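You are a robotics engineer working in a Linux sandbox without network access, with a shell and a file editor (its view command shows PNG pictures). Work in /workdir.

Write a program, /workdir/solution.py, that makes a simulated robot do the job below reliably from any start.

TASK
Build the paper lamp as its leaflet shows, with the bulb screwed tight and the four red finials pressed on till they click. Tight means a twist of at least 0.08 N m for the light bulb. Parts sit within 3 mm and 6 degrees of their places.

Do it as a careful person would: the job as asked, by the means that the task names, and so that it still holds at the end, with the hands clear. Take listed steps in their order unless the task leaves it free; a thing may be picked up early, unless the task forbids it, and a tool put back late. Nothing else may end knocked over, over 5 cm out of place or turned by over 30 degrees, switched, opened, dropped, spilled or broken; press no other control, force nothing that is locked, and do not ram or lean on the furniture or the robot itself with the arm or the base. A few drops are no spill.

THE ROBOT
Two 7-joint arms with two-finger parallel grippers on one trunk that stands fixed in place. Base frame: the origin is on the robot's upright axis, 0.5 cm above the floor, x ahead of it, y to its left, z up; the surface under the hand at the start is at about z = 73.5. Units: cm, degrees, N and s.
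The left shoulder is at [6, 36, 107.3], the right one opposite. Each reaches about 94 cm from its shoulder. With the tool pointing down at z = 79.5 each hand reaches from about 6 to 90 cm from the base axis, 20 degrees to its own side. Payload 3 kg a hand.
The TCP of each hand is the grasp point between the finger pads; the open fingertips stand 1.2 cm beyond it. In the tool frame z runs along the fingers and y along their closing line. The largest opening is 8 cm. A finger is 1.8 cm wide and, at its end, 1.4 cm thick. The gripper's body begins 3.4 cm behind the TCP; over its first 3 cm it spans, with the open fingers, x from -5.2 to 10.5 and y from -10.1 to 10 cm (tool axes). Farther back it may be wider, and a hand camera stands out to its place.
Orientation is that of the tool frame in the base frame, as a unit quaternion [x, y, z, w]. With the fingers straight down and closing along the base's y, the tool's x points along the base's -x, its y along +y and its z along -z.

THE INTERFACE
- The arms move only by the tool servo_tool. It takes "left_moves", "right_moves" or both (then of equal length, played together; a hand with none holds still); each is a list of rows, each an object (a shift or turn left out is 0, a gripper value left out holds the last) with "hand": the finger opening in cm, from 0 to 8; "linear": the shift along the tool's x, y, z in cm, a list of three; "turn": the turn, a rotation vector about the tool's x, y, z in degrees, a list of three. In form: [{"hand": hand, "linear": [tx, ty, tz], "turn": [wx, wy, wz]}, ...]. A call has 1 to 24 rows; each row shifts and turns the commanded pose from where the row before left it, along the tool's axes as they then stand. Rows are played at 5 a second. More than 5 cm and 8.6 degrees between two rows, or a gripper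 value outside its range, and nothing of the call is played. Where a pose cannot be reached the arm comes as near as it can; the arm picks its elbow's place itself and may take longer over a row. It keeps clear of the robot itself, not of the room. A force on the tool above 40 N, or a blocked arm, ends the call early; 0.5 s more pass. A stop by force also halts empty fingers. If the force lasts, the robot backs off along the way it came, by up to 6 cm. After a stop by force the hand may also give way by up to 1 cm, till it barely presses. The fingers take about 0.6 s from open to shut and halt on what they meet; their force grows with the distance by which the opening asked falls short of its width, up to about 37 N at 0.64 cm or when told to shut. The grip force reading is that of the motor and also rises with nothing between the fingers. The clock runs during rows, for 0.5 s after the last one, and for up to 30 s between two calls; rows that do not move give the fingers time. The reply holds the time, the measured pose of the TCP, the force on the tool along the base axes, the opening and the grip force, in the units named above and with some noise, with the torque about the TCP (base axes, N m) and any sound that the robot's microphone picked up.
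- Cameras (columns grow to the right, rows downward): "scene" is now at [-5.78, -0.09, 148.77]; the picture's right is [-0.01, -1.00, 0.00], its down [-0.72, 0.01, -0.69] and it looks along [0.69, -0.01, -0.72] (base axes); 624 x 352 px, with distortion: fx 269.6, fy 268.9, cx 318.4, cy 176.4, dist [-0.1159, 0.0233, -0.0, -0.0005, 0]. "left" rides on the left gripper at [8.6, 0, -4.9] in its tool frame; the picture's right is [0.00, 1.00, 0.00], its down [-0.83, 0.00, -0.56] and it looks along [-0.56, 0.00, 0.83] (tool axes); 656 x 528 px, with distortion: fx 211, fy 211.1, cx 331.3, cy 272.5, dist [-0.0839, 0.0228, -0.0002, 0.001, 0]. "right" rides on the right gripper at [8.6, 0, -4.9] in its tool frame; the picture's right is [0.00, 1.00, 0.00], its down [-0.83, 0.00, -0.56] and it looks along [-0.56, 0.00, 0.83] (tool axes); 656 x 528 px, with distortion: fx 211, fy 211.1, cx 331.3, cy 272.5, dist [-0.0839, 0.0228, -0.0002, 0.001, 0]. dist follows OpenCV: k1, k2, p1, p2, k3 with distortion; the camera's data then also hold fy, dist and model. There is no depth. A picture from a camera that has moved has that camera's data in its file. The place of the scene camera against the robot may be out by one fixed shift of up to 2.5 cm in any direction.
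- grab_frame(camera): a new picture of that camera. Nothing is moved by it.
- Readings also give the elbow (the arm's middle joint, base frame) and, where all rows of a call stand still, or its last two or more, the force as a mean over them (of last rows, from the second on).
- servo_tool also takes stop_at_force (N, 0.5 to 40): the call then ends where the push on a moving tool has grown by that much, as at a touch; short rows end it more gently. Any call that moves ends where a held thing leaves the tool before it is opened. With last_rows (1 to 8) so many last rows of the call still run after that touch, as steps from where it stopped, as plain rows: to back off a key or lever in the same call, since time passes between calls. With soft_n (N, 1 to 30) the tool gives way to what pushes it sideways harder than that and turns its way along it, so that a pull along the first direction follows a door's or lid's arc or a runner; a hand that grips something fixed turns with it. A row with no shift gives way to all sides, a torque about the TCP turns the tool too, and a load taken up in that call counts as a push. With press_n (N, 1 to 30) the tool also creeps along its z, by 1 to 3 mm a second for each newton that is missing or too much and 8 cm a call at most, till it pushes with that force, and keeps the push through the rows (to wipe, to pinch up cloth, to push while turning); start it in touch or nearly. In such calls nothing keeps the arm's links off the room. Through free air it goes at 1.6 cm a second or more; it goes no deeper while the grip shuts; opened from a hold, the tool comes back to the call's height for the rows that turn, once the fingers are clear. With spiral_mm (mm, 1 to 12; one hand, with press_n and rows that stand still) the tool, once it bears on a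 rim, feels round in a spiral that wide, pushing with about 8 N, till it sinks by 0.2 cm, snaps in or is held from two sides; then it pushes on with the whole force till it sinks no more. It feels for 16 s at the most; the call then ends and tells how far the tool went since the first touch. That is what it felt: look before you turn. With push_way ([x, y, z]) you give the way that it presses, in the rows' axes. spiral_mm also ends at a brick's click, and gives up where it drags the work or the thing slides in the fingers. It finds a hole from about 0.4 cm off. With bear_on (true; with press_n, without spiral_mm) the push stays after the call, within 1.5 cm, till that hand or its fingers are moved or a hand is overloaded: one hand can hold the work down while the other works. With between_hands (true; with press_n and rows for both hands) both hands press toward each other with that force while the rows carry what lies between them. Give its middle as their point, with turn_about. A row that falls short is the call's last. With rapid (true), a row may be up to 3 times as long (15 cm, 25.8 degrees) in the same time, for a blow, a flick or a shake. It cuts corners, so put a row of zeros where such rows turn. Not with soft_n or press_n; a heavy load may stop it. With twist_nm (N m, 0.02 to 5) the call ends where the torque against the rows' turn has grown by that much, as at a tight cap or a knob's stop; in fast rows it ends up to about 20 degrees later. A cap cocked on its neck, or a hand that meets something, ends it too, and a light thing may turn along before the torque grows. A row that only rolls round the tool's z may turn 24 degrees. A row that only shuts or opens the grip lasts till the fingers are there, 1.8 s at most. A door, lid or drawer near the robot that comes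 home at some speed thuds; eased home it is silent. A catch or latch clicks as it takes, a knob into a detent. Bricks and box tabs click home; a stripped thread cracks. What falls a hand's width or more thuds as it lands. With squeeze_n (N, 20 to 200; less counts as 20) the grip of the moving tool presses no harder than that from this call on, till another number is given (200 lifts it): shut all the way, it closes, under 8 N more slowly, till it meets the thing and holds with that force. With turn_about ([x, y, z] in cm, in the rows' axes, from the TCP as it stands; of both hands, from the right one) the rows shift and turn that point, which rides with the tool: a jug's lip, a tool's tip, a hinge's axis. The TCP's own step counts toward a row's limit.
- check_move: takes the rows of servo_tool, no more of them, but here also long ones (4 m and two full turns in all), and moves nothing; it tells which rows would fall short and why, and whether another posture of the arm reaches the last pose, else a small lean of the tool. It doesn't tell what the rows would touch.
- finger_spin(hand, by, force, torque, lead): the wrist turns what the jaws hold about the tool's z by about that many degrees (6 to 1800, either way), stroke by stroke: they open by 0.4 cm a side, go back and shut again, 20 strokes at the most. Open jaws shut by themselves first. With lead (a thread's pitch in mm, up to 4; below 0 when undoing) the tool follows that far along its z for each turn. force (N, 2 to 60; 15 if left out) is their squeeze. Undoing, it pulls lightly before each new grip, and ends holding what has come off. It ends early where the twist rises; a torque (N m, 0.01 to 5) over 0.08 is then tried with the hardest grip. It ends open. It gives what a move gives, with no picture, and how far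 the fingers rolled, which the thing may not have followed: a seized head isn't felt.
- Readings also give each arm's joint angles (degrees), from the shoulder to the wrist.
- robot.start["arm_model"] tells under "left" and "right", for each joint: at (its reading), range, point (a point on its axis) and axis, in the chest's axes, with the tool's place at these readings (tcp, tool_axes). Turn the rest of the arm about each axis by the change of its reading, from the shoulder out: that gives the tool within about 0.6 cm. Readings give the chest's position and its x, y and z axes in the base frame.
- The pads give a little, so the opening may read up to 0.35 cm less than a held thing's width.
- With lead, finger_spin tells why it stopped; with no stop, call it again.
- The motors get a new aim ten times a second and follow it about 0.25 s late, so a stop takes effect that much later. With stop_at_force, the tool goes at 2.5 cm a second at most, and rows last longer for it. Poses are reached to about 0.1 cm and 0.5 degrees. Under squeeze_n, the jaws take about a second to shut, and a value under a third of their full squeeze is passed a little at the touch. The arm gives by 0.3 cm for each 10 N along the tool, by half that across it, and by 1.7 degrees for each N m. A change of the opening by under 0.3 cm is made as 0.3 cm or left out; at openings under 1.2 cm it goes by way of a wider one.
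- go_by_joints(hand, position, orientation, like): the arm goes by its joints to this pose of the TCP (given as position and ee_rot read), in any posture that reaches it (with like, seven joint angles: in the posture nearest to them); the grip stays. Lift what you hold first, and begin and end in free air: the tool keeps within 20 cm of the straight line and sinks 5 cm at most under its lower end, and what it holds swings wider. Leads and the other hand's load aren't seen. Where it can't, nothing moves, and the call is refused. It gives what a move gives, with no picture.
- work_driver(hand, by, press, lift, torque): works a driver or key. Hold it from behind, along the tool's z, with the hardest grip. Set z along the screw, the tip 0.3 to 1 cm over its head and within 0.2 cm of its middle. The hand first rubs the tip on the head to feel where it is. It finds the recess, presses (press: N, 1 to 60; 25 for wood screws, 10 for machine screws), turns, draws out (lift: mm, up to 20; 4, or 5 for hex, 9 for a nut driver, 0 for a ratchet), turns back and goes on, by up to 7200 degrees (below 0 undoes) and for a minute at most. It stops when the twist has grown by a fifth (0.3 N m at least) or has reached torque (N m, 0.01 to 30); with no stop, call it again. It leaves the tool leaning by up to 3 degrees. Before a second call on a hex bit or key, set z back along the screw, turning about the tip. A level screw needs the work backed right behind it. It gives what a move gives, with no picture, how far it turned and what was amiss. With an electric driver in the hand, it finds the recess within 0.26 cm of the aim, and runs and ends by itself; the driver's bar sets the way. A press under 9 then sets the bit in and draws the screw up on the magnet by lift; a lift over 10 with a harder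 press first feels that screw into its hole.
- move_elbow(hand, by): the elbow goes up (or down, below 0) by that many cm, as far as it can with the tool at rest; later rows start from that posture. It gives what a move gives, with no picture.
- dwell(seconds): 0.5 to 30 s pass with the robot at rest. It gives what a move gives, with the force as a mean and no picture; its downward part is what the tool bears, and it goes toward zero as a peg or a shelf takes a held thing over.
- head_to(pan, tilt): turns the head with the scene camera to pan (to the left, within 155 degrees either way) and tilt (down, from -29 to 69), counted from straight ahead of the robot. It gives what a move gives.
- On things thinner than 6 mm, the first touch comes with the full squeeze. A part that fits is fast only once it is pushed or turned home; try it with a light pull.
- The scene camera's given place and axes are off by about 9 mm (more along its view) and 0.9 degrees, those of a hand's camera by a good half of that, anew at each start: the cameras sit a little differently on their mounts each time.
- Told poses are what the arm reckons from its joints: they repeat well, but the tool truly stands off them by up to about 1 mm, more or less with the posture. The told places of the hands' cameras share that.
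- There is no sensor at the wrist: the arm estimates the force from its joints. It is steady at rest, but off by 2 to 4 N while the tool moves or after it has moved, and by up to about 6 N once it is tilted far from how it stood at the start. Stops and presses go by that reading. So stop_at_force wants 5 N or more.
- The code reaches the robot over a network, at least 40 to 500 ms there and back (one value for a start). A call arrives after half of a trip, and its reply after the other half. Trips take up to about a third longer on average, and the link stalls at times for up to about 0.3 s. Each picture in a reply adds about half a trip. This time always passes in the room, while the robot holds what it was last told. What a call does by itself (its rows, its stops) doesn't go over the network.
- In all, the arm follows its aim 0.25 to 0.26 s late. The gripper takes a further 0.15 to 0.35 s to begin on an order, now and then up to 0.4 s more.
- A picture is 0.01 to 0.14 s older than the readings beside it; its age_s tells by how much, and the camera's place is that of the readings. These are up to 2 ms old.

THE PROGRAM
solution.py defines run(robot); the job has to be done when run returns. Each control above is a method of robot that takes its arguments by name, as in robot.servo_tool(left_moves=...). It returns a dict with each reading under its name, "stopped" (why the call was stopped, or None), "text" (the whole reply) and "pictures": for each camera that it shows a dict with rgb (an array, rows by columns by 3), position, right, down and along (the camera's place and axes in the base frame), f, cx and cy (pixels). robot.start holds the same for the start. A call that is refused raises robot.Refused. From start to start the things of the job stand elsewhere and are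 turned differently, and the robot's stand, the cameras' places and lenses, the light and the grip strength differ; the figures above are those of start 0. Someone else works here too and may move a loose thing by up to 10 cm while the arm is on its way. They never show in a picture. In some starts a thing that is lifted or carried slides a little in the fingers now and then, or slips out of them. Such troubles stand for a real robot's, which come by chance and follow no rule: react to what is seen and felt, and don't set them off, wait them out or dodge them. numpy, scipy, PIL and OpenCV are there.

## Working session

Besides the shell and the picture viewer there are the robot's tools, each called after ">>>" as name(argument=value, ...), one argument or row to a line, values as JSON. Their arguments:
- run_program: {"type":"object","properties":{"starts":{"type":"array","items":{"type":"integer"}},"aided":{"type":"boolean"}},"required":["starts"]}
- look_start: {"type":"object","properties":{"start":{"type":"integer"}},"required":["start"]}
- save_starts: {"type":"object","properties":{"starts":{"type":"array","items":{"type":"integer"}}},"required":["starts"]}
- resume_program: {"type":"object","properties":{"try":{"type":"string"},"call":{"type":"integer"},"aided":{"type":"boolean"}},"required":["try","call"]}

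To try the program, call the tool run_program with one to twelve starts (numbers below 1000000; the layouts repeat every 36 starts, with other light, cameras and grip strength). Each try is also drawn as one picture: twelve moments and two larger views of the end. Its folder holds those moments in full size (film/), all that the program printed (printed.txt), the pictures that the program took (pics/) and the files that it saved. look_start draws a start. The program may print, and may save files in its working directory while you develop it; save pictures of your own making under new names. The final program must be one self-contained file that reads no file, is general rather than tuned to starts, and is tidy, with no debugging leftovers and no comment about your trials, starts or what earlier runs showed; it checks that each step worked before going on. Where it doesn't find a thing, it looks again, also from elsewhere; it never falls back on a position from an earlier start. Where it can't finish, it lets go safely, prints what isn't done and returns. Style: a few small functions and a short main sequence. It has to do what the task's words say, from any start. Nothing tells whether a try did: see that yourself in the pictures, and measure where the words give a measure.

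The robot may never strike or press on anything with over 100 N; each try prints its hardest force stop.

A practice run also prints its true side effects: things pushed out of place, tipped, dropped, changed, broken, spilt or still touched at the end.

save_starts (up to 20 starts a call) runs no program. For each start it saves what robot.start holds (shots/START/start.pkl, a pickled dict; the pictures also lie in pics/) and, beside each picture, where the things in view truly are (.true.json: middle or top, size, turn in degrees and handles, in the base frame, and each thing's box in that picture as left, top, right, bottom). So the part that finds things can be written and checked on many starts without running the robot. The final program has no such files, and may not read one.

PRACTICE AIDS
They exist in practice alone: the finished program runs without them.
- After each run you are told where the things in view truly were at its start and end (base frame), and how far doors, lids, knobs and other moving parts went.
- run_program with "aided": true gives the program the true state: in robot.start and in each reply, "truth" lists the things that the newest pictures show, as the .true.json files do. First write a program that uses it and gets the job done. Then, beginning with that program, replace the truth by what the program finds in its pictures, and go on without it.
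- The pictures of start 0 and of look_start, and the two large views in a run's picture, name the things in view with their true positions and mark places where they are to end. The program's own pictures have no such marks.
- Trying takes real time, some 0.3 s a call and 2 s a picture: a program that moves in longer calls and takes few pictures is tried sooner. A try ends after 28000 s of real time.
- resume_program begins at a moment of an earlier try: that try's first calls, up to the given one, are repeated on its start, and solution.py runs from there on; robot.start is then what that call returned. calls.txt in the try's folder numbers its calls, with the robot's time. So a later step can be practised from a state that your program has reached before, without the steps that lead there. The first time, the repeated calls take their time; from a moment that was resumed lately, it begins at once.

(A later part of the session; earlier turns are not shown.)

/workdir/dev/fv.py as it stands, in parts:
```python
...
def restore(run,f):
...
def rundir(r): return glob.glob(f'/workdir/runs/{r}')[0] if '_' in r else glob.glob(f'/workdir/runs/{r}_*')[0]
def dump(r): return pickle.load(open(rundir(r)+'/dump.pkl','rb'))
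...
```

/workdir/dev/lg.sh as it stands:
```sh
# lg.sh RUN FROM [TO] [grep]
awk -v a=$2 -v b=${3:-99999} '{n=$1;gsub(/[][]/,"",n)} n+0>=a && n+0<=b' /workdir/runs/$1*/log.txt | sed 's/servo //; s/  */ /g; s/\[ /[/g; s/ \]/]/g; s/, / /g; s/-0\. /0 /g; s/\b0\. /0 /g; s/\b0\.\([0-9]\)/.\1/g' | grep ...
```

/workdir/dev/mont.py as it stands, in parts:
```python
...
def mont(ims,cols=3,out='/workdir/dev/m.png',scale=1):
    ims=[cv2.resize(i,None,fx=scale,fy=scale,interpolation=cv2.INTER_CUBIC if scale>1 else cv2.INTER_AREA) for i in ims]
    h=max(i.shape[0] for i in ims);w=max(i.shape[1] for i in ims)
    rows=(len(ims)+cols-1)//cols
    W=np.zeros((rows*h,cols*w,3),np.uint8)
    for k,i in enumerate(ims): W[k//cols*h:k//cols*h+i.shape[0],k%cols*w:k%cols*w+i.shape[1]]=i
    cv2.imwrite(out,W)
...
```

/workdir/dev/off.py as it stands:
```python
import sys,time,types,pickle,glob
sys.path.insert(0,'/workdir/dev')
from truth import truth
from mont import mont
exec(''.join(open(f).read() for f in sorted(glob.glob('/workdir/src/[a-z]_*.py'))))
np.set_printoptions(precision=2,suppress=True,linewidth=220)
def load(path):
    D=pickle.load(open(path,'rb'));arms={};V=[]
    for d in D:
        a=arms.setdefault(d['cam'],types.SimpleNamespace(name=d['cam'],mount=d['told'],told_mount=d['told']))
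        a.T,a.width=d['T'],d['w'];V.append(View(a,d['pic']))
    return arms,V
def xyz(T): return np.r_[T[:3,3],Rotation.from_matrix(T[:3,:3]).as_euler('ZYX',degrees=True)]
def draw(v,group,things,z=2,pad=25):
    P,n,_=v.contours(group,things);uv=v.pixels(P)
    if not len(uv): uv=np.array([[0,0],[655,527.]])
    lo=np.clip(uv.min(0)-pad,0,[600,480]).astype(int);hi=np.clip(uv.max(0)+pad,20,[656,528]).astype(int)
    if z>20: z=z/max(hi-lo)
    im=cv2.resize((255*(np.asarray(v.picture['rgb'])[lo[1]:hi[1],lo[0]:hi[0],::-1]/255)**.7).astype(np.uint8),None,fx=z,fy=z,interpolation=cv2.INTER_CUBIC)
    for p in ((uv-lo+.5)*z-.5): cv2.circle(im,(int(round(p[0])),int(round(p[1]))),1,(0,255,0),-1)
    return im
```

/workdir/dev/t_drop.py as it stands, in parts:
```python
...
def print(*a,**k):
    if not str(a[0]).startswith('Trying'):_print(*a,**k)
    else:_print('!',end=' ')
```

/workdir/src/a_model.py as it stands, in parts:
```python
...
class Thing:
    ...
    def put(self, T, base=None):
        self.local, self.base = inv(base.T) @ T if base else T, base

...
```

>>> run_program(
  starts=[109,110,111,113,114,115,119,121,125,126,127,128],
  aided=true,
)

```text
start 109: the program ran to its end; ended at 1151 s after 698 calls; force stops 0; side effects: none; picture: runs/031_start109/film.png
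truly, at the start (base frame, cm): lamp plinth middle [69.8, 3.6, 77.7], turned -90.0 degrees; grooved post middle [77.4, 36.5, 84.6], turned -90.0 degrees; grooved post middle [77.4, 30.3, 84.6], turned 0.0 degrees; grooved post middle [77.4, 24.1, 84.6], turned 0.0 degrees; grooved post middle [77.3, 17.9, 84.6], turned -90.0 degrees; paper panel middle [71.7, -13.2, 82.5], turned 180.0 degrees; paper panel middle [71.7, -18.8, 82.5], turned 180.0 degrees; paper panel middle [71.6, -24.4, 82.5], turned 180.0 degrees; paper panel middle [71.6, -30.0, 82.5], turned 180.0 degrees; top frame middle [56.4, 38.4, 75.8], turned -104.0 degrees; light bulb middle [54.4, 4.8, 76.6], turned -100.0 degrees; red finial middle [65.4, -33.1, 76.3], turned -62.0 degrees; red finial middle [52.3, -1.1, 76.3], turned -148.0 degrees; red finial middle [58.5, -17.1, 76.3], turned -54.0 degrees; folded yellow t-shirt middle [66.6, -58.3, 77.2], turned -89.0 degrees; folded yellow t-shirt middle [66.9, -57.9, 75.2], turned -92.0 degrees
truly, at the end (base frame, cm): lamp plinth middle [69.8, 3.6, 77.7], turned -91.0 degrees; grooved post middle [63.5, -2.6, 86.3], turned -1.0 degrees; grooved post middle [63.6, 9.8, 86.3], turned -91.0 degrees; grooved post middle [75.9, -2.7, 86.3], turned 89.0 degrees; grooved post middle [76.0, 9.7, 86.3], turned 179.0 degrees; paper panel middle [75.9, 3.5, 85.8], turned 89.0 degrees; paper panel middle [69.8, 9.7, 85.8], turned 179.0 degrees; paper panel middle [69.7, -2.7, 85.8], turned 179.0 degrees; paper panel middle [63.6, 3.7, 85.8], turned -91.0 degrees; top frame middle [69.7, 3.6, 94.1], turned -1.0 degrees; red finial middle [63.5, -2.6, 96.0], turned -32.0 degrees; red finial middle [76.0, 9.7, 96.0], turned -178.0 degrees; red finial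 middle [75.9, -2.7, 96.0], turned 68.0 degrees; red finial middle [63.6, 9.8, 96.0], turned 76.0 degrees; folded yellow t-shirt middle [66.6, -58.3, 77.2], turned -89.0 degrees; folded yellow t-shirt middle [66.9, -57.9, 75.2], turned -92.0 degrees
Trying again: the post is not in the left hand.
The lamp is built.
END calls 698 clock 1151 cpu 138

start 110: the program ran to its end; ended at 1412 s after 724 calls; force stops 0; side effects: none; picture: runs/031_start110/film.png
truly, at the start (base frame, cm): lamp plinth middle [60.6, -8.9, 78.5], turned -97.0 degrees; grooved post middle [71.9, 23.0, 85.4], turned -97.0 degrees; grooved post middle [71.2, 16.9, 85.4], turned -7.0 degrees; grooved post middle [70.5, 10.7, 85.4], turned -7.0 degrees; grooved post middle [69.8, 4.5, 85.4], turned -97.0 degrees; paper panel middle [60.7, -25.8, 83.3], turned 173.0 degrees; paper panel middle [60.0, -31.3, 83.3], turned 173.0 degrees; paper panel middle [59.4, -36.9, 83.3], turned 173.0 degrees; paper panel middle [58.7, -42.4, 83.3], turned 173.0 degrees; top frame middle [52.9, 25.8, 76.5], turned -2.0 degrees; light bulb middle [40.4, -8.2, 77.3], turned 28.0 degrees; red finial middle [42.9, -19.3, 77.1], turned 94.0 degrees; red finial middle [37.2, -33.2, 77.1], turned -43.0 degrees; red finial middle [48.2, -31.9, 77.1], turned 128.0 degrees; blue work board middle [56.7, -8.4, 76.2], turned -97.0 degrees
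truly, at the end (base frame, cm): lamp plinth middle [60.7, -8.9, 78.5], turned -97.0 degrees; grooved post middle [55.2, -2.0, 87.1], turned -96.0 degrees; grooved post middle [66.1, -15.8, 87.1], turned 83.0 degrees; grooved post middle [56.9, 2.0, 77.0], turned -95.0 degrees; grooved post middle [67.5, -3.4, 87.1], turned 174.0 degrees; paper panel middle [60.7, -25.8, 83.3], turned 173.0 degrees; paper panel middle [60.0, -31.4, 83.3], turned 173.0 degrees; paper panel middle [59.4, -36.9, 83.3], turned 173.0 degrees; paper panel middle [58.7, -42.5, 83.3], turned 173.0 degrees; top frame middle [52.9, 25.7, 76.5], turned -2.0 degrees; light bulb middle [60.7, -8.9, 82.8], turned -43.0 degrees; red finial middle [42.9, -19.3, 77.1], turned 94.0 degrees; red finial middle [37.2, -33.2, 77.1], turned -43.0 degrees; red finial middle [48.2, -31.9, 77.1], turned 128.0 degrees; red finial middle [66.9, -38.2, 77.1], turned 73.0 degrees; folded yellow t-shirt middle [50.6, -70.0, 78.0], turned -95.0 degrees
Trying again: the bulb does not go in.
Trying again: the bulb does not go in.
Trying again: the post is not in the left hand.
Trying again: no hand can bring a post to its seat.
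Trying again: no hand can bring a post to its seat.
Trying again: no hand can bring a post to its seat.
Trying again: no hand can bring a post to its seat.
Trying again: no hand can bring a post to its seat.
Trying again: no hand can bring a post to its seat.
Trying again: no hand can bring a post to its seat.
Trying again: no hand can bring a post to its seat.
Stopping: no hand can bring a post to its seat. Not done: post, panel, frame, finial.
END calls 724 clock 1412 cpu 236

start 111: the program ran to its end; ended at 1608 s after 874 calls; force stops 0; side effects: none; picture: runs/031_start111/film.png
truly, at the start (base frame, cm): lamp plinth middle [70.9, 13.0, 77.4], turned -82.0 degrees; grooved post middle [73.7, 46.7, 84.3], turned -82.0 degrees; grooved post middle [74.6, 40.6, 84.3], turned 8.0 degrees; grooved post middle [75.4, 34.5, 84.3], turned 8.0 degrees; grooved post middle [76.3, 28.3, 84.3], turned -82.0 degrees; paper panel middle [75.3, -3.3, 82.2], turned -172.0 degrees; paper panel middle [76.1, -8.8, 82.2], turned -172.0 degrees; paper panel middle [76.9, -14.4, 82.2], turned -172.0 degrees; paper panel middle [77.7, -19.9, 82.2], turned -172.0 degrees; top frame middle [54.6, 42.9, 75.5], turned 55.0 degrees; light bulb middle [55.4, 24.6, 76.3], turned 89.0 degrees; red finial middle [56.9, -27.2, 76.0], turned -41.0 degrees; red finial middle [61.7, -26.6, 76.0], turned -111.0 degrees; red finial middle [53.2, 9.0, 76.0], turned 51.0 degrees; blue work board middle [67.0, 12.4, 75.1], turned -82.0 degrees
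truly, at the end (base frame, cm): lamp plinth middle [70.9, 13.0, 77.4], turned -82.0 degrees; grooved post middle [63.9, 18.3, 86.0], turned -82.0 degrees; grooved post middle [65.6, 6.0, 86.0], turned 8.0 degrees; grooved post middle [76.2, 20.0, 86.0], turned -171.0 degrees; grooved post middle [77.9, 7.7, 86.0], turned 98.0 degrees; paper panel middle [77.1, 13.8, 85.5], turned 98.0 degrees; paper panel middle [71.8, 6.8, 85.5], turned -172.0 degrees; paper panel middle [70.1, 19.1, 85.5], turned 8.0 degrees; paper panel middle [64.8, 12.2, 85.5], turned -82.0 degrees; top frame middle [70.9, 13.0, 93.8], turned -172.0 degrees; red finial middle [63.9, 18.3, 95.8], turned 169.0 degrees; red finial middle [65.6, 6.0, 95.8], turned -82.0 degrees; red finial middle [76.2, 20.0, 95.8], turned 115.0 degrees; red finial middle [77.9, 7.7, 95.9], turned -159.0 degrees; folded yellow t-shirt middle [76.8, -48.7, 77.0], turned -81.0 degrees; folded yellow t-shirt middle [77.1, -48.2, 74.9], turned -83.0 degrees
Trying again: the right hand has no clear way.
Trying again: the finial does not go in.
Trying again: the finial is not in the right hand.
Trying again: a finial does not click.
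The lamp is built.
END calls 874 clock 1608 cpu 228

start 113: the program ran to its end; ended at 1155 s after 587 calls; force stops 0; side effects: none; picture: runs/031_start113/film.png
truly, at the start (base frame, cm): lamp plinth middle [64.1, 4.8, 77.8], turned -58.0 degrees; grooved post middle [70.4, 39.9, 84.7], turned -80.0 degrees; grooved post middle [71.4, 33.8, 84.7], turned 10.0 degrees; grooved post middle [72.4, 27.7, 84.7], turned 10.0 degrees; grooved post middle [73.5, 21.6, 84.7], turned -80.0 degrees; paper panel middle [73.3, -10.0, 82.6], turned -170.0 degrees; paper panel middle [74.3, -15.6, 82.6], turned -170.0 degrees; paper panel middle [75.2, -21.1, 82.6], turned -170.0 degrees; paper panel middle [76.2, -26.6, 82.6], turned -170.0 degrees; top frame middle [50.8, 34.7, 75.9], turned -170.0 degrees; light bulb middle [62.9, 42.3, 76.7], turned -60.0 degrees; red finial middle [59.9, -18.8, 76.4], turned -140.0 degrees; red finial middle [63.7, -14.5, 76.4], turned 85.0 degrees; red finial middle [56.2, -25.8, 76.4], turned -149.0 degrees; red finial middle [67.6, -31.3, 76.4], turned 1.0 degrees; blue work board middle [64.6, 5.5, 75.5], turned -80.0 degrees
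truly, at the end (base frame, cm): lamp plinth middle [64.1, 4.8, 77.8], turned -58.0 degrees; grooved post middle [55.5, 6.8, 86.4], turned -58.0 degrees; grooved post middle [62.1, -3.7, 86.4], turned 32.0 degrees; grooved post middle [66.0, 13.4, 86.4], turned -147.0 degrees; grooved post middle [72.6, 2.9, 86.4], turned 122.0 degrees; paper panel middle [69.3, 8.1, 85.9], turned 122.0 degrees; paper panel middle [67.4, -0.3, 85.9], turned -148.0 degrees; paper panel middle [60.8, 10.1, 85.9], turned -148.0 degrees; paper panel middle [58.8, 1.6, 85.9], turned -58.0 degrees; top frame middle [64.0, 4.8, 94.2], turned -148.0 degrees; light bulb middle [64.1, 4.8, 82.1], turned -70.0 degrees; red finial middle [66.0, 13.4, 96.2], turned -88.0 degrees; red finial middle [72.6, 2.9, 96.3], turned -133.0 degrees; red finial middle [62.1, -3.7, 96.2], turned 144.0 degrees; red finial middle [55.5, 6.8, 96.2], turned -37.0 degrees; folded yellow t-shirt middle [76.1, -55.4, 77.4], turned -79.0 degrees
The lamp is built.
END calls 587 clock 1155 cpu 96

start 114: the program ran to its end; ended at 952 s after 557 calls; force stops 0; side effects: none; picture: runs/031_start114/film.png
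truly, at the start (base frame, cm): lamp plinth middle [67.2, -4.8, 78.0], turned -17.0 degrees; grooved post middle [83.7, 26.4, 84.9], turned -90.0 degrees; grooved post middle [83.7, 20.2, 84.9], turned 0.0 degrees; grooved post middle [83.7, 14.0, 84.9], turned 0.0 degrees; grooved post middle [83.7, 7.8, 84.9], turned -90.0 degrees; paper panel middle [78.1, -23.4, 82.8], turned 180.0 degrees; paper panel middle [78.1, -29.0, 82.8], turned 180.0 degrees; paper panel middle [78.1, -34.6, 82.8], turned 180.0 degrees; paper panel middle [78.1, -40.2, 82.8], turned 180.0 degrees; top frame middle [67.7, 20.9, 76.0], turned -90.0 degrees; light bulb middle [68.2, -19.5, 76.8], turned -11.0 degrees; red finial middle [57.1, -41.0, 76.6], turned 56.0 degrees; red finial middle [70.4, -46.5, 75.7], turned -40.0 degrees; red finial middle [77.3, -46.7, 75.7], turned -97.0 degrees; red finial middle [57.9, -33.4, 76.6], turned -119.0 degrees; blue work board middle [72.2, -6.6, 75.7], turned -90.0 degrees
truly, at the end (base frame, cm): lamp plinth middle [67.2, -4.8, 78.0], turned -17.0 degrees; grooved post middle [59.5, -9.0, 86.6], turned -17.0 degrees; grooved post middle [71.3, -12.5, 86.6], turned 73.0 degrees; grooved post middle [63.0, 2.9, 86.6], turned -107.0 degrees; grooved post middle [74.9, -0.7, 86.6], turned 163.0 degrees; paper panel middle [73.1, -6.6, 86.1], turned -107.0 degrees; paper panel middle [68.9, 1.1, 86.1], turned 163.0 degrees; paper panel middle [65.4, -10.8, 86.1], turned -17.0 degrees; paper panel middle [61.3, -3.0, 86.1], turned -107.0 degrees; top frame middle [67.1, -4.8, 94.3], turned -107.0 degrees; red finial middle [71.3, -12.5, 96.3], turned -51.0 degrees; red finial middle [63.0, 2.9, 96.3], turned -120.0 degrees; red finial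 middle [59.5, -8.9, 96.4], turned -84.0 degrees; red finial middle [74.9, -0.7, 96.3], turned 45.0 degrees; folded yellow t-shirt middle [73.2, -68.5, 77.5], turned -89.0 degrees; folded yellow t-shirt middle [73.5, -68.1, 75.4], turned -91.0 degrees
The lamp is built.
END calls 557 clock 952 cpu 87

start 115: the program ran to its end; ended at 1157 s after 623 calls; force stops 0; side effects: none; picture: runs/031_start115/film.png
truly, at the start (base frame, cm): lamp plinth middle [67.7, 4.1, 77.6], turned 96.0 degrees; grooved post middle [70.5, 40.0, 84.5], turned -81.0 degrees; grooved post middle [71.5, 33.9, 84.5], turned 9.0 degrees; grooved post middle [72.5, 27.7, 84.5], turned 9.0 degrees; grooved post middle [73.5, 21.6, 84.5], turned -81.0 degrees; paper panel middle [73.1, -10.0, 82.4], turned -171.0 degrees; paper panel middle [74.0, -15.6, 82.4], turned -171.0 degrees; paper panel middle [74.9, -21.1, 82.4], turned -171.0 degrees; paper panel middle [75.8, -26.6, 82.4], turned -171.0 degrees; top frame middle [55.6, 39.1, 75.6], turned 42.0 degrees; light bulb middle [53.1, -5.5, 76.4], turned 7.0 degrees; red finial middle [54.3, -16.2, 76.2], turned 138.0 degrees; red finial middle [68.0, -29.6, 76.2], turned -161.0 degrees; red finial middle [53.2, -26.7, 76.2], turned 9.0 degrees; red finial middle [63.1, -18.1, 76.2], turned 74.0 degrees; blue work board middle [64.5, 5.6, 75.3], turned -81.0 degrees
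truly, at the end (base frame, cm): lamp plinth middle [67.7, 4.1, 77.6], turned 95.0 degrees; grooved post middle [60.9, 9.7, 86.2], turned -84.0 degrees; grooved post middle [62.1, -2.6, 86.2], turned 5.0 degrees; grooved post middle [73.3, 10.9, 86.2], turned -175.0 degrees; paper panel middle [73.9, 4.7, 85.7], turned 96.0 degrees; paper panel middle [68.3, -2.0, 85.7], turned 5.0 degrees; paper panel middle [67.1, 10.3, 85.7], turned -175.0 degrees; paper panel middle [61.5, 3.5, 85.7], turned -84.0 degrees; top frame middle [67.7, 4.1, 93.9], turned 95.0 degrees; red finial middle [74.5, -1.5, 95.9], turned -15.0 degrees; red finial middle [62.1, -2.6, 95.9], turned -136.0 degrees; red finial middle [60.9, 9.7, 95.9], turned -175.0 degrees; red finial middle [73.3, 10.9, 95.9], turned -63.0 degrees; folded yellow t-shirt middle [75.5, -55.4, 77.1], turned -80.0 degrees; folded yellow t-shirt middle [75.8, -54.9, 75.0], turned -82.0 degrees
Trying again: the finial is not where it was.
The lamp is built.
END calls 623 clock 1157 cpu 111

start 119: the program ran to its end; ended at 999 s after 585 calls; force stops 0; side effects: none; picture: runs/031_start119/film.png
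truly, at the start (base frame, cm): lamp plinth middle [64.3, -3.5, 78.3], turned 88.0 degrees; grooved post middle [75.3, 26.7, 85.2], turned -91.0 degrees; grooved post middle [75.2, 20.5, 85.2], turned -1.0 degrees; grooved post middle [75.1, 14.3, 85.2], turned -1.0 degrees; grooved post middle [75.0, 8.1, 85.2], turned -91.0 degrees; paper panel middle [68.9, -22.4, 83.1], turned 179.0 degrees; paper panel middle [68.8, -28.0, 83.1], turned 179.0 degrees; paper panel middle [68.7, -33.6, 83.1], turned 179.0 degrees; paper panel middle [68.6, -39.2, 83.1], turned 179.0 degrees; top frame middle [58.1, 31.2, 76.3], turned 74.0 degrees; light bulb middle [46.2, 6.1, 76.9], turned 103.0 degrees; red finial middle [46.5, -16.9, 76.9], turned -130.0 degrees; red finial middle [48.0, -4.4, 76.9], turned 56.0 degrees; blue work board middle [63.2, -6.0, 76.0], turned -91.0 degrees
truly, at the end (base frame, cm): lamp plinth middle [64.3, -3.5, 78.3], turned 88.0 degrees; grooved post middle [57.9, -9.4, 86.9], turned -3.0 degrees; grooved post middle [58.3, 3.0, 86.9], turned -92.0 degrees; grooved post middle [70.7, 2.5, 86.9], turned 178.0 degrees; paper panel middle [70.5, -3.7, 86.4], turned 88.0 degrees; paper panel middle [64.6, 2.7, 86.4], turned 178.0 degrees; paper panel middle [64.2, -9.7, 86.4], turned 178.0 degrees; paper panel middle [58.1, -3.2, 86.4], turned -92.0 degrees; top frame middle [64.3, -3.5, 94.7], turned 88.0 degrees; red finial middle [70.3, -9.9, 96.6], turned -71.0 degrees; red finial middle [70.7, 2.4, 96.8], turned -93.0 degrees; red finial middle [57.9, -9.4, 96.6], turned 49.0 degrees; red finial middle [58.3, 3.0, 96.6], turned 152.0 degrees; folded yellow t-shirt middle [63.2, -68.0, 77.8], turned -90.0 degrees; folded yellow t-shirt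 middle [63.5, -67.6, 75.7], turned -92.0 degrees
Trying again: no hand can bring a finial to its seat.
The lamp is built.
END calls 585 clock 999 cpu 103

start 121: the program ran to its end; ended at 1301 s after 594 calls; force stops 0; side effects: none; picture: runs/031_start121/film.png
truly, at the start (base frame, cm): lamp plinth middle [63.5, -4.6, 77.9], turned -87.0 degrees; grooved post middle [69.2, 28.8, 84.8], turned -87.0 degrees; grooved post middle [69.5, 22.6, 84.8], turned 3.0 degrees; grooved post middle [69.9, 16.4, 84.8], turned 3.0 degrees; grooved post middle [70.2, 10.2, 84.8], turned -87.0 degrees; paper panel middle [66.5, -21.2, 82.8], turned -177.0 degrees; paper panel middle [66.8, -26.8, 82.8], turned -177.0 degrees; paper panel middle [67.1, -32.4, 82.8], turned -177.0 degrees; paper panel middle [67.4, -38.0, 82.8], turned -177.0 degrees; top frame middle [54.5, 30.1, 76.0], turned -57.0 degrees; light bulb middle [49.6, -22.4, 76.8], turned -29.0 degrees; red finial middle [43.7, 2.5, 76.5], turned -59.0 degrees; red finial middle [56.8, -25.9, 76.5], turned 52.0 degrees; red finial middle [45.2, -37.7, 76.5], turned 163.0 degrees; red finial middle [48.6, -32.7, 76.5], turned -10.0 degrees; paper lamp leaflet middle [90.0, -11.6, 87.7], turned -87.0 degrees
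truly, at the end (base frame, cm): lamp plinth middle [63.5, -4.6, 77.9], turned -87.0 degrees; grooved post middle [57.0, 1.3, 86.6], turned -87.0 degrees; grooved post middle [57.7, -11.1, 86.5], turned 3.0 degrees; grooved post middle [69.3, 2.0, 86.5], turned -176.0 degrees; grooved post middle [70.1, -10.4, 86.6], turned 94.0 degrees; paper panel middle [69.7, -4.2, 86.0], turned -87.0 degrees; paper panel middle [63.9, -10.7, 86.0], turned -177.0 degrees; paper panel middle [57.4, -4.8, 86.0], turned -87.0 degrees; top frame middle [63.5, -4.6, 94.3], turned 3.0 degrees; light bulb middle [63.5, -4.6, 82.3], turned -109.0 degrees; red finial middle [70.1, -10.4, 96.3], turned -148.0 degrees; red finial middle [69.4, 2.0, 96.4], turned 112.0 degrees; red finial middle [57.0, 1.3, 96.3], turned -107.0 degrees; red finial middle [57.7, -11.1, 96.3], turned 20.0 degrees; folded yellow t-shirt middle [64.1, -66.5, 77.5], turned -86.0 degrees; folded yellow t-shirt middle [64.3, -66.1, 75.4], turned -88.0 degrees
The lamp is built.
END calls 594 clock 1301 cpu 106

start 125: the program ran to its end; ended at 1063 s after 585 calls; force stops 0; side effects: none; picture: runs/031_start125/film.png
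truly, at the start (base frame, cm): lamp plinth middle [65.3, 6.8, 78.5], turned 176.0 degrees; grooved post middle [70.9, 42.7, 85.4], turned -81.0 degrees; grooved post middle [72.0, 36.6, 85.4], turned 9.0 degrees; grooved post middle [73.0, 30.5, 85.4], turned 9.0 degrees; grooved post middle [74.0, 24.4, 85.4], turned -81.0 degrees; paper panel middle [73.7, -7.3, 83.3], turned -171.0 degrees; paper panel middle [74.6, -12.8, 83.3], turned -171.0 degrees; paper panel middle [75.6, -18.3, 83.3], turned -171.0 degrees; paper panel middle [76.5, -23.8, 83.3], turned -171.0 degrees; top frame middle [50.8, 40.7, 76.5], turned 127.0 degrees; light bulb middle [65.8, 24.5, 77.3], turned 106.0 degrees; red finial middle [47.0, 20.8, 77.1], turned -84.0 degrees; red finial middle [84.7, -17.4, 77.1], turned 133.0 degrees; red finial middle [50.3, 6.2, 77.1], turned 68.0 degrees; red finial middle [69.6, -28.7, 77.1], turned -64.0 degrees; blue work board middle [65.0, 8.3, 76.2], turned -81.0 degrees
truly, at the end (base frame, cm): lamp plinth middle [65.3, 6.7, 78.5], turned 175.0 degrees; grooved post middle [58.6, 1.1, 87.1], turned -5.0 degrees; grooved post middle [59.7, 13.5, 87.1], turned -95.0 degrees; grooved post middle [71.0, 0.0, 87.1], turned 85.0 degrees; grooved post middle [72.0, 12.4, 87.1], turned 175.0 degrees; paper panel middle [71.5, 6.2, 86.6], turned 85.0 degrees; paper panel middle [65.9, 12.9, 86.6], turned 175.0 degrees; paper panel middle [64.8, 0.6, 86.6], turned -5.0 degrees; paper panel middle [59.2, 7.3, 86.6], turned -95.0 degrees; top frame middle [65.3, 6.7, 94.8], turned 175.0 degrees; red finial middle [71.0, 0.0, 96.8], turned -158.0 degrees; red finial middle [59.7, 13.5, 96.9], turned 148.0 degrees; red finial middle [72.0, 12.4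, 96.8], turned -98.0 degrees; red finial middle [58.6, 1.1, 96.8], turned -49.0 degrees; folded yellow t-shirt middle [76.3, -52.6, 78.0], turned -79.0 degrees; folded yellow t-shirt middle [76.5, -52.1, 75.9], turned -82.0 degrees
The lamp is built.
END calls 585 clock 1063 cpu 111

start 126: the program ran to its end; ended at 1122 s after 629 calls; force stops 0; side effects: none; picture: runs/031_start126/film.png
truly, at the start (base frame, cm): lamp plinth middle [67.7, 11.0, 77.9], turned 93.0 degrees; grooved post middle [71.9, 42.4, 84.8], turned -85.0 degrees; grooved post middle [72.4, 36.2, 84.8], turned 5.0 degrees; grooved post middle [72.9, 30.0, 84.8], turned 5.0 degrees; grooved post middle [73.4, 23.8, 84.8], turned -85.0 degrees; paper panel middle [70.5, -7.7, 82.7], turned -175.0 degrees; paper panel middle [71.0, -13.3, 82.7], turned -175.0 degrees; paper panel middle [71.4, -18.8, 82.7], turned -175.0 degrees; paper panel middle [71.9, -24.4, 82.7], turned -175.0 degrees; top frame middle [50.9, 44.7, 75.9], turned -16.0 degrees; light bulb middle [52.5, 26.7, 76.7], turned -153.0 degrees; red finial middle [52.8, -5.5, 76.5], turned -115.0 degrees; red finial middle [48.0, 13.5, 76.5], turned 19.0 degrees; red finial middle [60.2, -16.8, 76.5], turned 48.0 degrees; folded yellow t-shirt middle [69.7, -53.0, 77.4], turned -84.0 degrees; folded yellow t-shirt middle [70.0, -52.5, 75.3], turned -87.0 degrees
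truly, at the end (base frame, cm): lamp plinth middle [67.7, 11.0, 77.9], turned 93.0 degrees; grooved post middle [61.1, 16.9, 86.5], turned -87.0 degrees; grooved post middle [61.8, 4.5, 86.5], turned 3.0 degrees; grooved post middle [73.5, 17.6, 86.5], turned -175.0 degrees; grooved post middle [74.2, 5.2, 86.5], turned 93.0 degrees; paper panel middle [73.9, 11.4, 86.0], turned 93.0 degrees; paper panel middle [68.0, 4.9, 86.0], turned -177.0 degrees; paper panel middle [67.3, 17.2, 86.0], turned -177.0 degrees; paper panel middle [61.4, 10.7, 86.0], turned -87.0 degrees; top frame middle [67.7, 11.0, 94.2], turned 93.0 degrees; red finial middle [73.5, 17.6, 96.3], turned -116.0 degrees; red finial middle [74.2, 5.2, 96.2], turned 134.0 degrees; red finial middle [61.8, 4.5, 96.2], turned -133.0 degrees; red finial middle [61.1, 16.9, 96.2], turned -112.0 degrees; folded yellow t-shirt middle [69.7, -53.0, 77.4], turned -84.0 degrees; folded yellow t-shirt middle [70.0, -52.5, 75.3], turned -87.0 degrees
Trying again: the post is not in the left hand.
Trying again: the right hand has no clear way.
The lamp is built.
END calls 629 clock 1121 cpu 119

start 127: the program ran to its end; ended at 1098 s after 571 calls; force stops 0; side effects: none; picture: runs/031_start127/film.png
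truly, at the start (base frame, cm): lamp plinth middle [67.4, 10.5, 77.3], turned 10.0 degrees; grooved post middle [67.6, 47.1, 84.2], turned -80.0 degrees; grooved post middle [68.7, 41.0, 84.2], turned 10.0 degrees; grooved post middle [69.7, 34.9, 84.2], turned 10.0 degrees; grooved post middle [70.7, 28.8, 84.2], turned -80.0 degrees; paper panel middle [70.5, -2.8, 82.1], turned -170.0 degrees; paper panel middle [71.5, -8.4, 82.1], turned -170.0 degrees; paper panel middle [72.4, -13.9, 82.1], turned -170.0 degrees; paper panel middle [73.4, -19.4, 82.1], turned -170.0 degrees; top frame middle [46.8, 44.3, 75.3], turned 60.0 degrees; light bulb middle [65.3, 23.3, 76.1], turned -167.0 degrees; red finial middle [54.6, 20.1, 75.9], turned 14.0 degrees; red finial middle [63.4, -21.2, 75.9], turned -133.0 degrees; red finial middle [47.9, 5.2, 75.9], turned -88.0 degrees; red finial middle [68.7, -29.3, 75.0], turned -15.0 degrees; blue work board middle [61.8, 12.7, 75.0], turned -80.0 degrees
truly, at the end (base frame, cm): lamp plinth middle [67.3, 10.5, 77.3], turned 10.0 degrees; grooved post middle [60.2, 15.6, 85.9], turned -80.0 degrees; grooved post middle [62.3, 3.3, 85.9], turned 9.0 degrees; grooved post middle [72.4, 17.6, 85.9], turned -171.0 degrees; paper panel middle [73.5, 11.5, 85.4], turned 100.0 degrees; paper panel middle [68.5, 4.4, 85.4], turned -170.0 degrees; paper panel middle [66.3, 16.6, 85.4], turned -170.0 degrees; paper panel middle [61.3, 9.5, 85.4], turned -80.0 degrees; top frame middle [67.3, 10.5, 93.6], turned 100.0 degrees; red finial middle [74.5, 5.4, 95.6], turned 74.0 degrees; red finial middle [62.3, 3.3, 95.6], turned -104.0 degrees; red finial middle [72.4, 17.6, 95.6], turned -88.0 degrees; red finial middle [60.2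, 15.5, 95.7], turned -74.0 degrees; folded yellow t-shirt middle [73.3, -48.1, 76.8], turned -79.0 degrees; folded yellow t-shirt middle [73.5, -47.7, 74.7], turned -82.0 degrees
The lamp is built.
END calls 571 clock 1097 cpu 105

start 128: the program ran to its end; ended at 376 s after 196 calls; force stops 0; side effects: none; picture: runs/031_start128/film.png
truly, at the start (base frame, cm): lamp plinth middle [72.0, 21.0, 76.7], turned -77.0 degrees; grooved post middle [72.0, 54.8, 83.6], turned -77.0 degrees; grooved post middle [73.3, 48.8, 83.6], turned 13.0 degrees; grooved post middle [74.7, 42.7, 83.6], turned 13.0 degrees; grooved post middle [76.1, 36.7, 83.6], turned -77.0 degrees; paper panel middle [77.7, 5.1, 81.5], turned -167.0 degrees; paper panel middle [78.9, -0.4, 81.5], turned -167.0 degrees; paper panel middle [80.2, -5.8, 81.5], turned -167.0 degrees; paper panel middle [81.4, -11.3, 81.5], turned -167.0 degrees; top frame middle [51.5, 51.7, 74.8], turned 25.0 degrees; light bulb middle [51.7, 37.1, 75.6], turned -80.0 degrees; red finial middle [58.2, -7.0, 75.3], turned 124.0 degrees; red finial middle [54.6, 18.4, 75.3], turned 130.0 degrees; red finial middle [67.4, -5.0, 75.3], turned -10.0 degrees; red finial middle [71.9, -14.3, 75.3], turned 25.0 degrees
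truly, at the end (base frame, cm): lamp plinth middle [72.0, 21.0, 76.7], turned -77.0 degrees; grooved post middle [72.0, 54.8, 83.6], turned -77.0 degrees; grooved post middle [73.3, 48.8, 83.6], turned 13.0 degrees; grooved post middle [74.7, 42.7, 83.6], turned 13.0 degrees; grooved post middle [76.1, 36.7, 83.6], turned -77.0 degrees; paper panel middle [77.7, 5.1, 81.5], turned -167.0 degrees; paper panel middle [78.9, -0.4, 81.5], turned -167.0 degrees; paper panel middle [80.2, -5.8, 81.5], turned -167.0 degrees; paper panel middle [81.4, -11.3, 81.5], turned -167.0 degrees; top frame middle [51.5, 51.7, 74.8], turned 25.0 degrees; light bulb middle [51.7, 37.1, 75.6], turned -80.0 degrees; red finial middle [58.2, -7.0, 75.3], turned 124.0 degrees; red finial middle [54.6, 18.4, 75.3], turned 130.0 degrees; red finial middle [67.4, -5.0, 75.3], turned -10.0 degrees; red finial middle [71.9, -14.3, 75.3], turned 25.0 degrees; folded yellow t-shirt middle [82.9, -40.0, 76.3], turned -76.0 degrees
Stopping: a plinth is nowhere to be seen. Not done: bulb, post, panel, frame, finial.
END calls 196 clock 376 cpu 39
```

```bash
cd /workdir; python3 dev/ev.py 031 | sed -E 's/\[[0-9]+\]#[0-9]+[a-z]+H\.[0-9]+\([^)]*\) ?//g' | cut -c1-330
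```

```text
109: bulb@62r38/40x10 
   [215] TROUBLE the post is not in the left hand  post@268l10/10x3 snap15 snap15 snap15 snap15
110: 
   [236] TROUBLE the bulb does not go in  bulb@84l47/30x13 
   [400] TROUBLE the bulb does not go in  bulb@236r27/50x14 bulb@400r37/40x2 [503]thud [503]row 14 (left): the held thin { 
   [504] TROUBLE the post is not in the left hand  
   [580] TROUBLE no hand can bring a post to its seat  
   [595] TROUBLE no hand can bring a post to its seat  
   [613] TROUBLE no hand can bring a post to its seat  
   [632] TROUBLE no hand can bring a post to its seat  
   [650] TROUBLE no hand can bring a post to its seat  
   [668] TROUBLE no hand can bring a post to its seat  
   [686] TROUBLE no hand can bring a post to its seat  
   [703] TROUBLE no hand can bring a post to its seat  
   [719] TROUBLE no hand can bring a post to its seat 
111: [129]#91pli.35 [154]#97pli.37 snap 
   [534] TROUBLE the right hand has no clear way  
   [664] TROUBLE the finial does not go in  fini@538r14/45x13 
   [672] TROUBLE the finial is not in the right hand  
   [745] TROUBLE a finial does not click  snap15 fini@691r24/50x2 snap15 snap15
113: [79]#58pli.34 [88]#61pli.28 [97]#64pli.31 [106]#67pli.30 [115]#70pli.34 bulb@57l32/53x5 pane@287r2/0x2 snap15 snap15 snap15 snap15
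114: post@164l10/10x2 snap15 snap25 snap15 snap15
115: [87]#58pli.26 post@143l0/0x2 [415]#139fin.13 
   [415] TROUBLE the finial is not where it was  snap15 snap15 snap15 snap15
119: snap15 snap15 snap15 
   [519] TROUBLE no hand can bring a finial to its seat  snap15
121: [82]#84pli.25 post@102r10/10x5 snap25 snap15 fini@462r5/5x2 snap15 snap15 fini@545r10/10x2
125: snap15 snap15 snap15 snap15
126: [85]#61pli.29 [94]#64pli.33 bulb@63l27/50x2 post@179l0/0x4 
   [246] TROUBLE the post is not in the left hand  snap15 snap15 snap15 
   [593] TROUBLE the right hand has no clear way  snap15
127: post@169l0/0x4 snap15 snap15 fini@439l0/0x2 snap15 snap15
128: 
   [186] TROUBLE a plinth is nowhere to be seen 
```

```bash
cd /workdir; sh dev/lg.sh 031_start128 0 40 "fit#" | cut -c1-90 | head -40; cat dev/fv.py; cat dev/mont.py
```

```text
[4] fit#0 board 2 .36 [1.44 -.65 -.91 -1.47 0 0.]
[4] fit#1 leaflet 2 .22 [-.29 3.84 0 -6.26 0 0.]
[4] fit#2 leaflet 2 .23 [.14 -1.93 0 -4.11 0 0.]
[4] fit#3 leaflet 2 .34 [.63 4.33 0 -.26 0 -0.]
[4] fit#4 leaflet 2 .33 [.47 -.53 0 -.49 0 0.]
[4] fit#5 leaflet 2 .32 [.51 -5.43 0 -.88 0 0.]
[4] fit#6 plinth 2 .14 [-.38 .14 -.11 3.98 0 0.]
[4] fit#7 plinth 2 .29 [-1.02 .89 .1 .08 0 0.]
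[4] fit#8 plinth 2 .14 [2.32 -.43 -.04 -1.77 0 0.]
[4] fit#9 plinth 2 .21 [-1.96 1.88 -.07 2.85 0 0.]
[4] fit#10 plinth 2 .14 [.61 -1.2 -.14 -1.38 0 0.]
[4] fit#11 plinth 2 .21 [-1.15 -.68 .05 1.99 0 0.]
[4] fit#12 plinth 2 .30 [-1.02 .9 .09 .1 0 0.]
[4] fit#13 plinth 2 .20 [.35 .07 .1 .31 0 0.]
[4] fit#14 plinth 2 .18 [.18 -.1 -.01 1.15 0 0.]
[4] fit#15 plinth 2 .17 [-.26 -.46 .35 -2.06 0 0.]
[31] fit#16 plinth 4 .22 [1.72 -.02 -.22 .32 0 0.]
[31] fit#17 plinth 4 .26 [-.09 .05 -.13 .22 0 0.]
[31] fit#18 plinth 4 .13 [-.06 .04 -.22 -.4 0 0.]
[31] fit#19 plinth 4 .14 [-.09 .03 -.14 -2.46 0 0.]
[31] fit#20 plinth 4 .26 [-.09 .05 -.13 .22 0 0.]
[31] fit#21 plinth 4 .15 [-.13 .09 -.03 -.74 0 0.]
[31] fit#22 plinth 4 .14 [-.16 .15 .09 -2.99 0 0.]
[31] fit#23 plinth 4 .13 [-.12 .18 .06 -2.27 0 0.]
"""fv.py RUN fit#... : overlays of logged fits (red = before, green = after)"""
from off import *
def restore(run,f):
    arms={};V=[]
    for d in f['views']:
        a=arms.setdefault(d['cam'],FakeArm(d['cam']));a.T,a.width,a.mount=d['T'],d['w'],d['mount']
        V.append(View(a,dict(d['pic'],rgb=cv2.imread(f"{run}/v{d['pic']['id']}.jpg")[...,::-1])))
    t=Thing(f['name'],f['T0'])
    if f['held']:t.put(f['T0'],a)
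    w=World.__new__(World);w.things=[t];w.arms=list(arms.values())
    for n,T,r in f['others']:
        o=Thing(n,T);w.things.append(o)
        if r:o.put(T,t)
    w.board=w.named('board')[0];w.plinth=(w.named('plinth')+[None])[0]
    return w,t,V
class FakeArm(Arm):
    T=width=None
    def __init__(s,n):s.name=n
def rundir(r): return glob.glob(f'/workdir/runs/{r}')[0] if '_' in r else glob.glob(f'/workdir/runs/{r}_*')[0]
def dump(r): return pickle.load(open(rundir(r)+'/dump.pkl','rb'))
if __name__=='__main__':
    ims=[];size=int(sys.argv[1])
    for k in sys.argv[2:]:
        if k.startswith('0') or '_' in k: run=rundir(k);F,S=dump(k);continue
        full=k.endswith('f');f=F[int(k.rstrip('f'))];w,t,V=restore(run,f);t.put(f['T'],t.base)
        g=w.things if full else [t]+[o for o in w.things if o.base is t]
        im=draw(V[-1],g,w.things,size);cv2.putText(im,f"{k} {f['r']:.2f}",(3,14),0,.5,(0,255,255));ims.append(im)
    mont(ims,min(len(ims),1400//size))
import sys,cv2,numpy as np,glob
def mont(ims,cols=3,out='/workdir/dev/m.png',scale=1):
    ims=[cv2.resize(i,None,fx=scale,fy=scale,interpolation=cv2.INTER_CUBIC if scale>1 else cv2.INTER_AREA) for i in ims]
    h=max(i.shape[0] for i in ims);w=max(i.shape[1] for i in ims)
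    rows=(len(ims)+cols-1)//cols
    W=np.zeros((rows*h,cols*w,3),np.uint8)
    for k,i in enumerate(ims): W[k//cols*h:k//cols*h+i.shape[0],k%cols*w:k%cols*w+i.shape[1]]=i
    cv2.imwrite(out,W)
if __name__=='__main__':
    fs=sys.argv[3:]
    ims=[]
    for f in fs:
        i=cv2.imread(f); cv2.putText(i,f.split('/')[-1],(3,14),0,.5,(0,255,255)); ims.append(i)
    mont(ims,int(sys.argv[1]),scale=float(sys.argv[2]))
```

```bash
cd /workdir; python3 dev/fv.py 450 031_start128 12 17 031_start113 61 031_start121 84 031_start126 61 031_start115 58
```

```text
(no output)
```

View /workdir/dev/m.png

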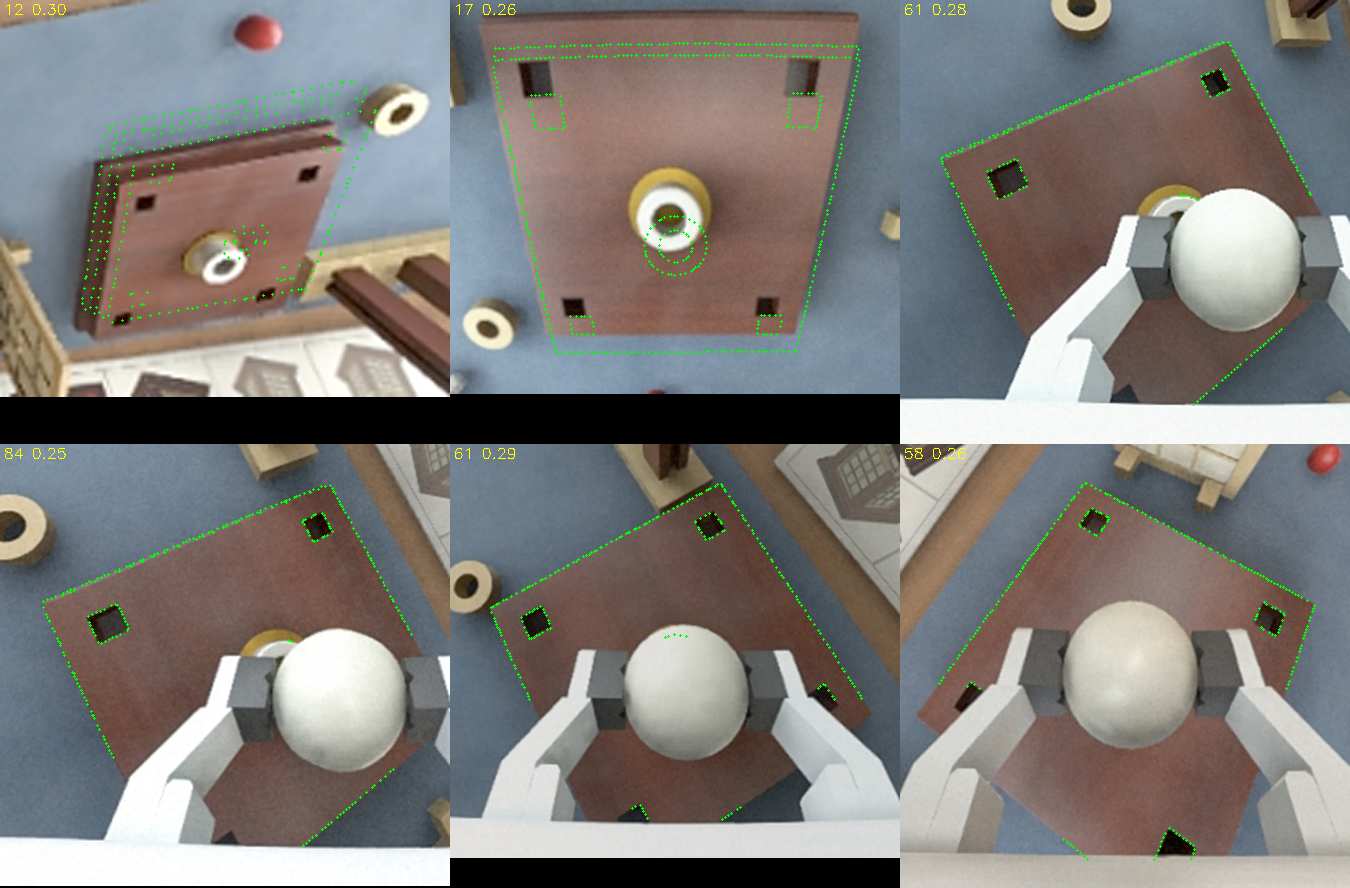

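```bash
cd /workdir/dev; cat > q2.py <<'E'
from fv import *
run=rundir('031_start128');F,S=dump('031_start128');ims=[]
w,t,V=restore(run,F[0])
for T in (F[0]['T0'],F[0]['T']):
    t.put(T);print(xyz(T))
    for v in V: ims.append(draw(v,[t]+[o for o in w.things if o.base is t],w.things,600))
print([xyz(F[i]['T0']).round(1) for i in (6,7,16,17)])
mont(ims,2)
E
python3 q2.py
```

```text
[65.6 20.  75.  14.   0.   0. ]
[67.16 19.72 74.09 12.53  0.    0.  ]
[array([60.,  0., 75.,  0.,  0.,  0.]), array([70.8, 19.7, 74.1, 12.5,  0. ,  0. ]), array([69.7, 20.4, 74.2, 12.6,  0. ,  0. ]), array([71.5, 20.7, 74.1, 12.5,  0. ,  0. ])]
```

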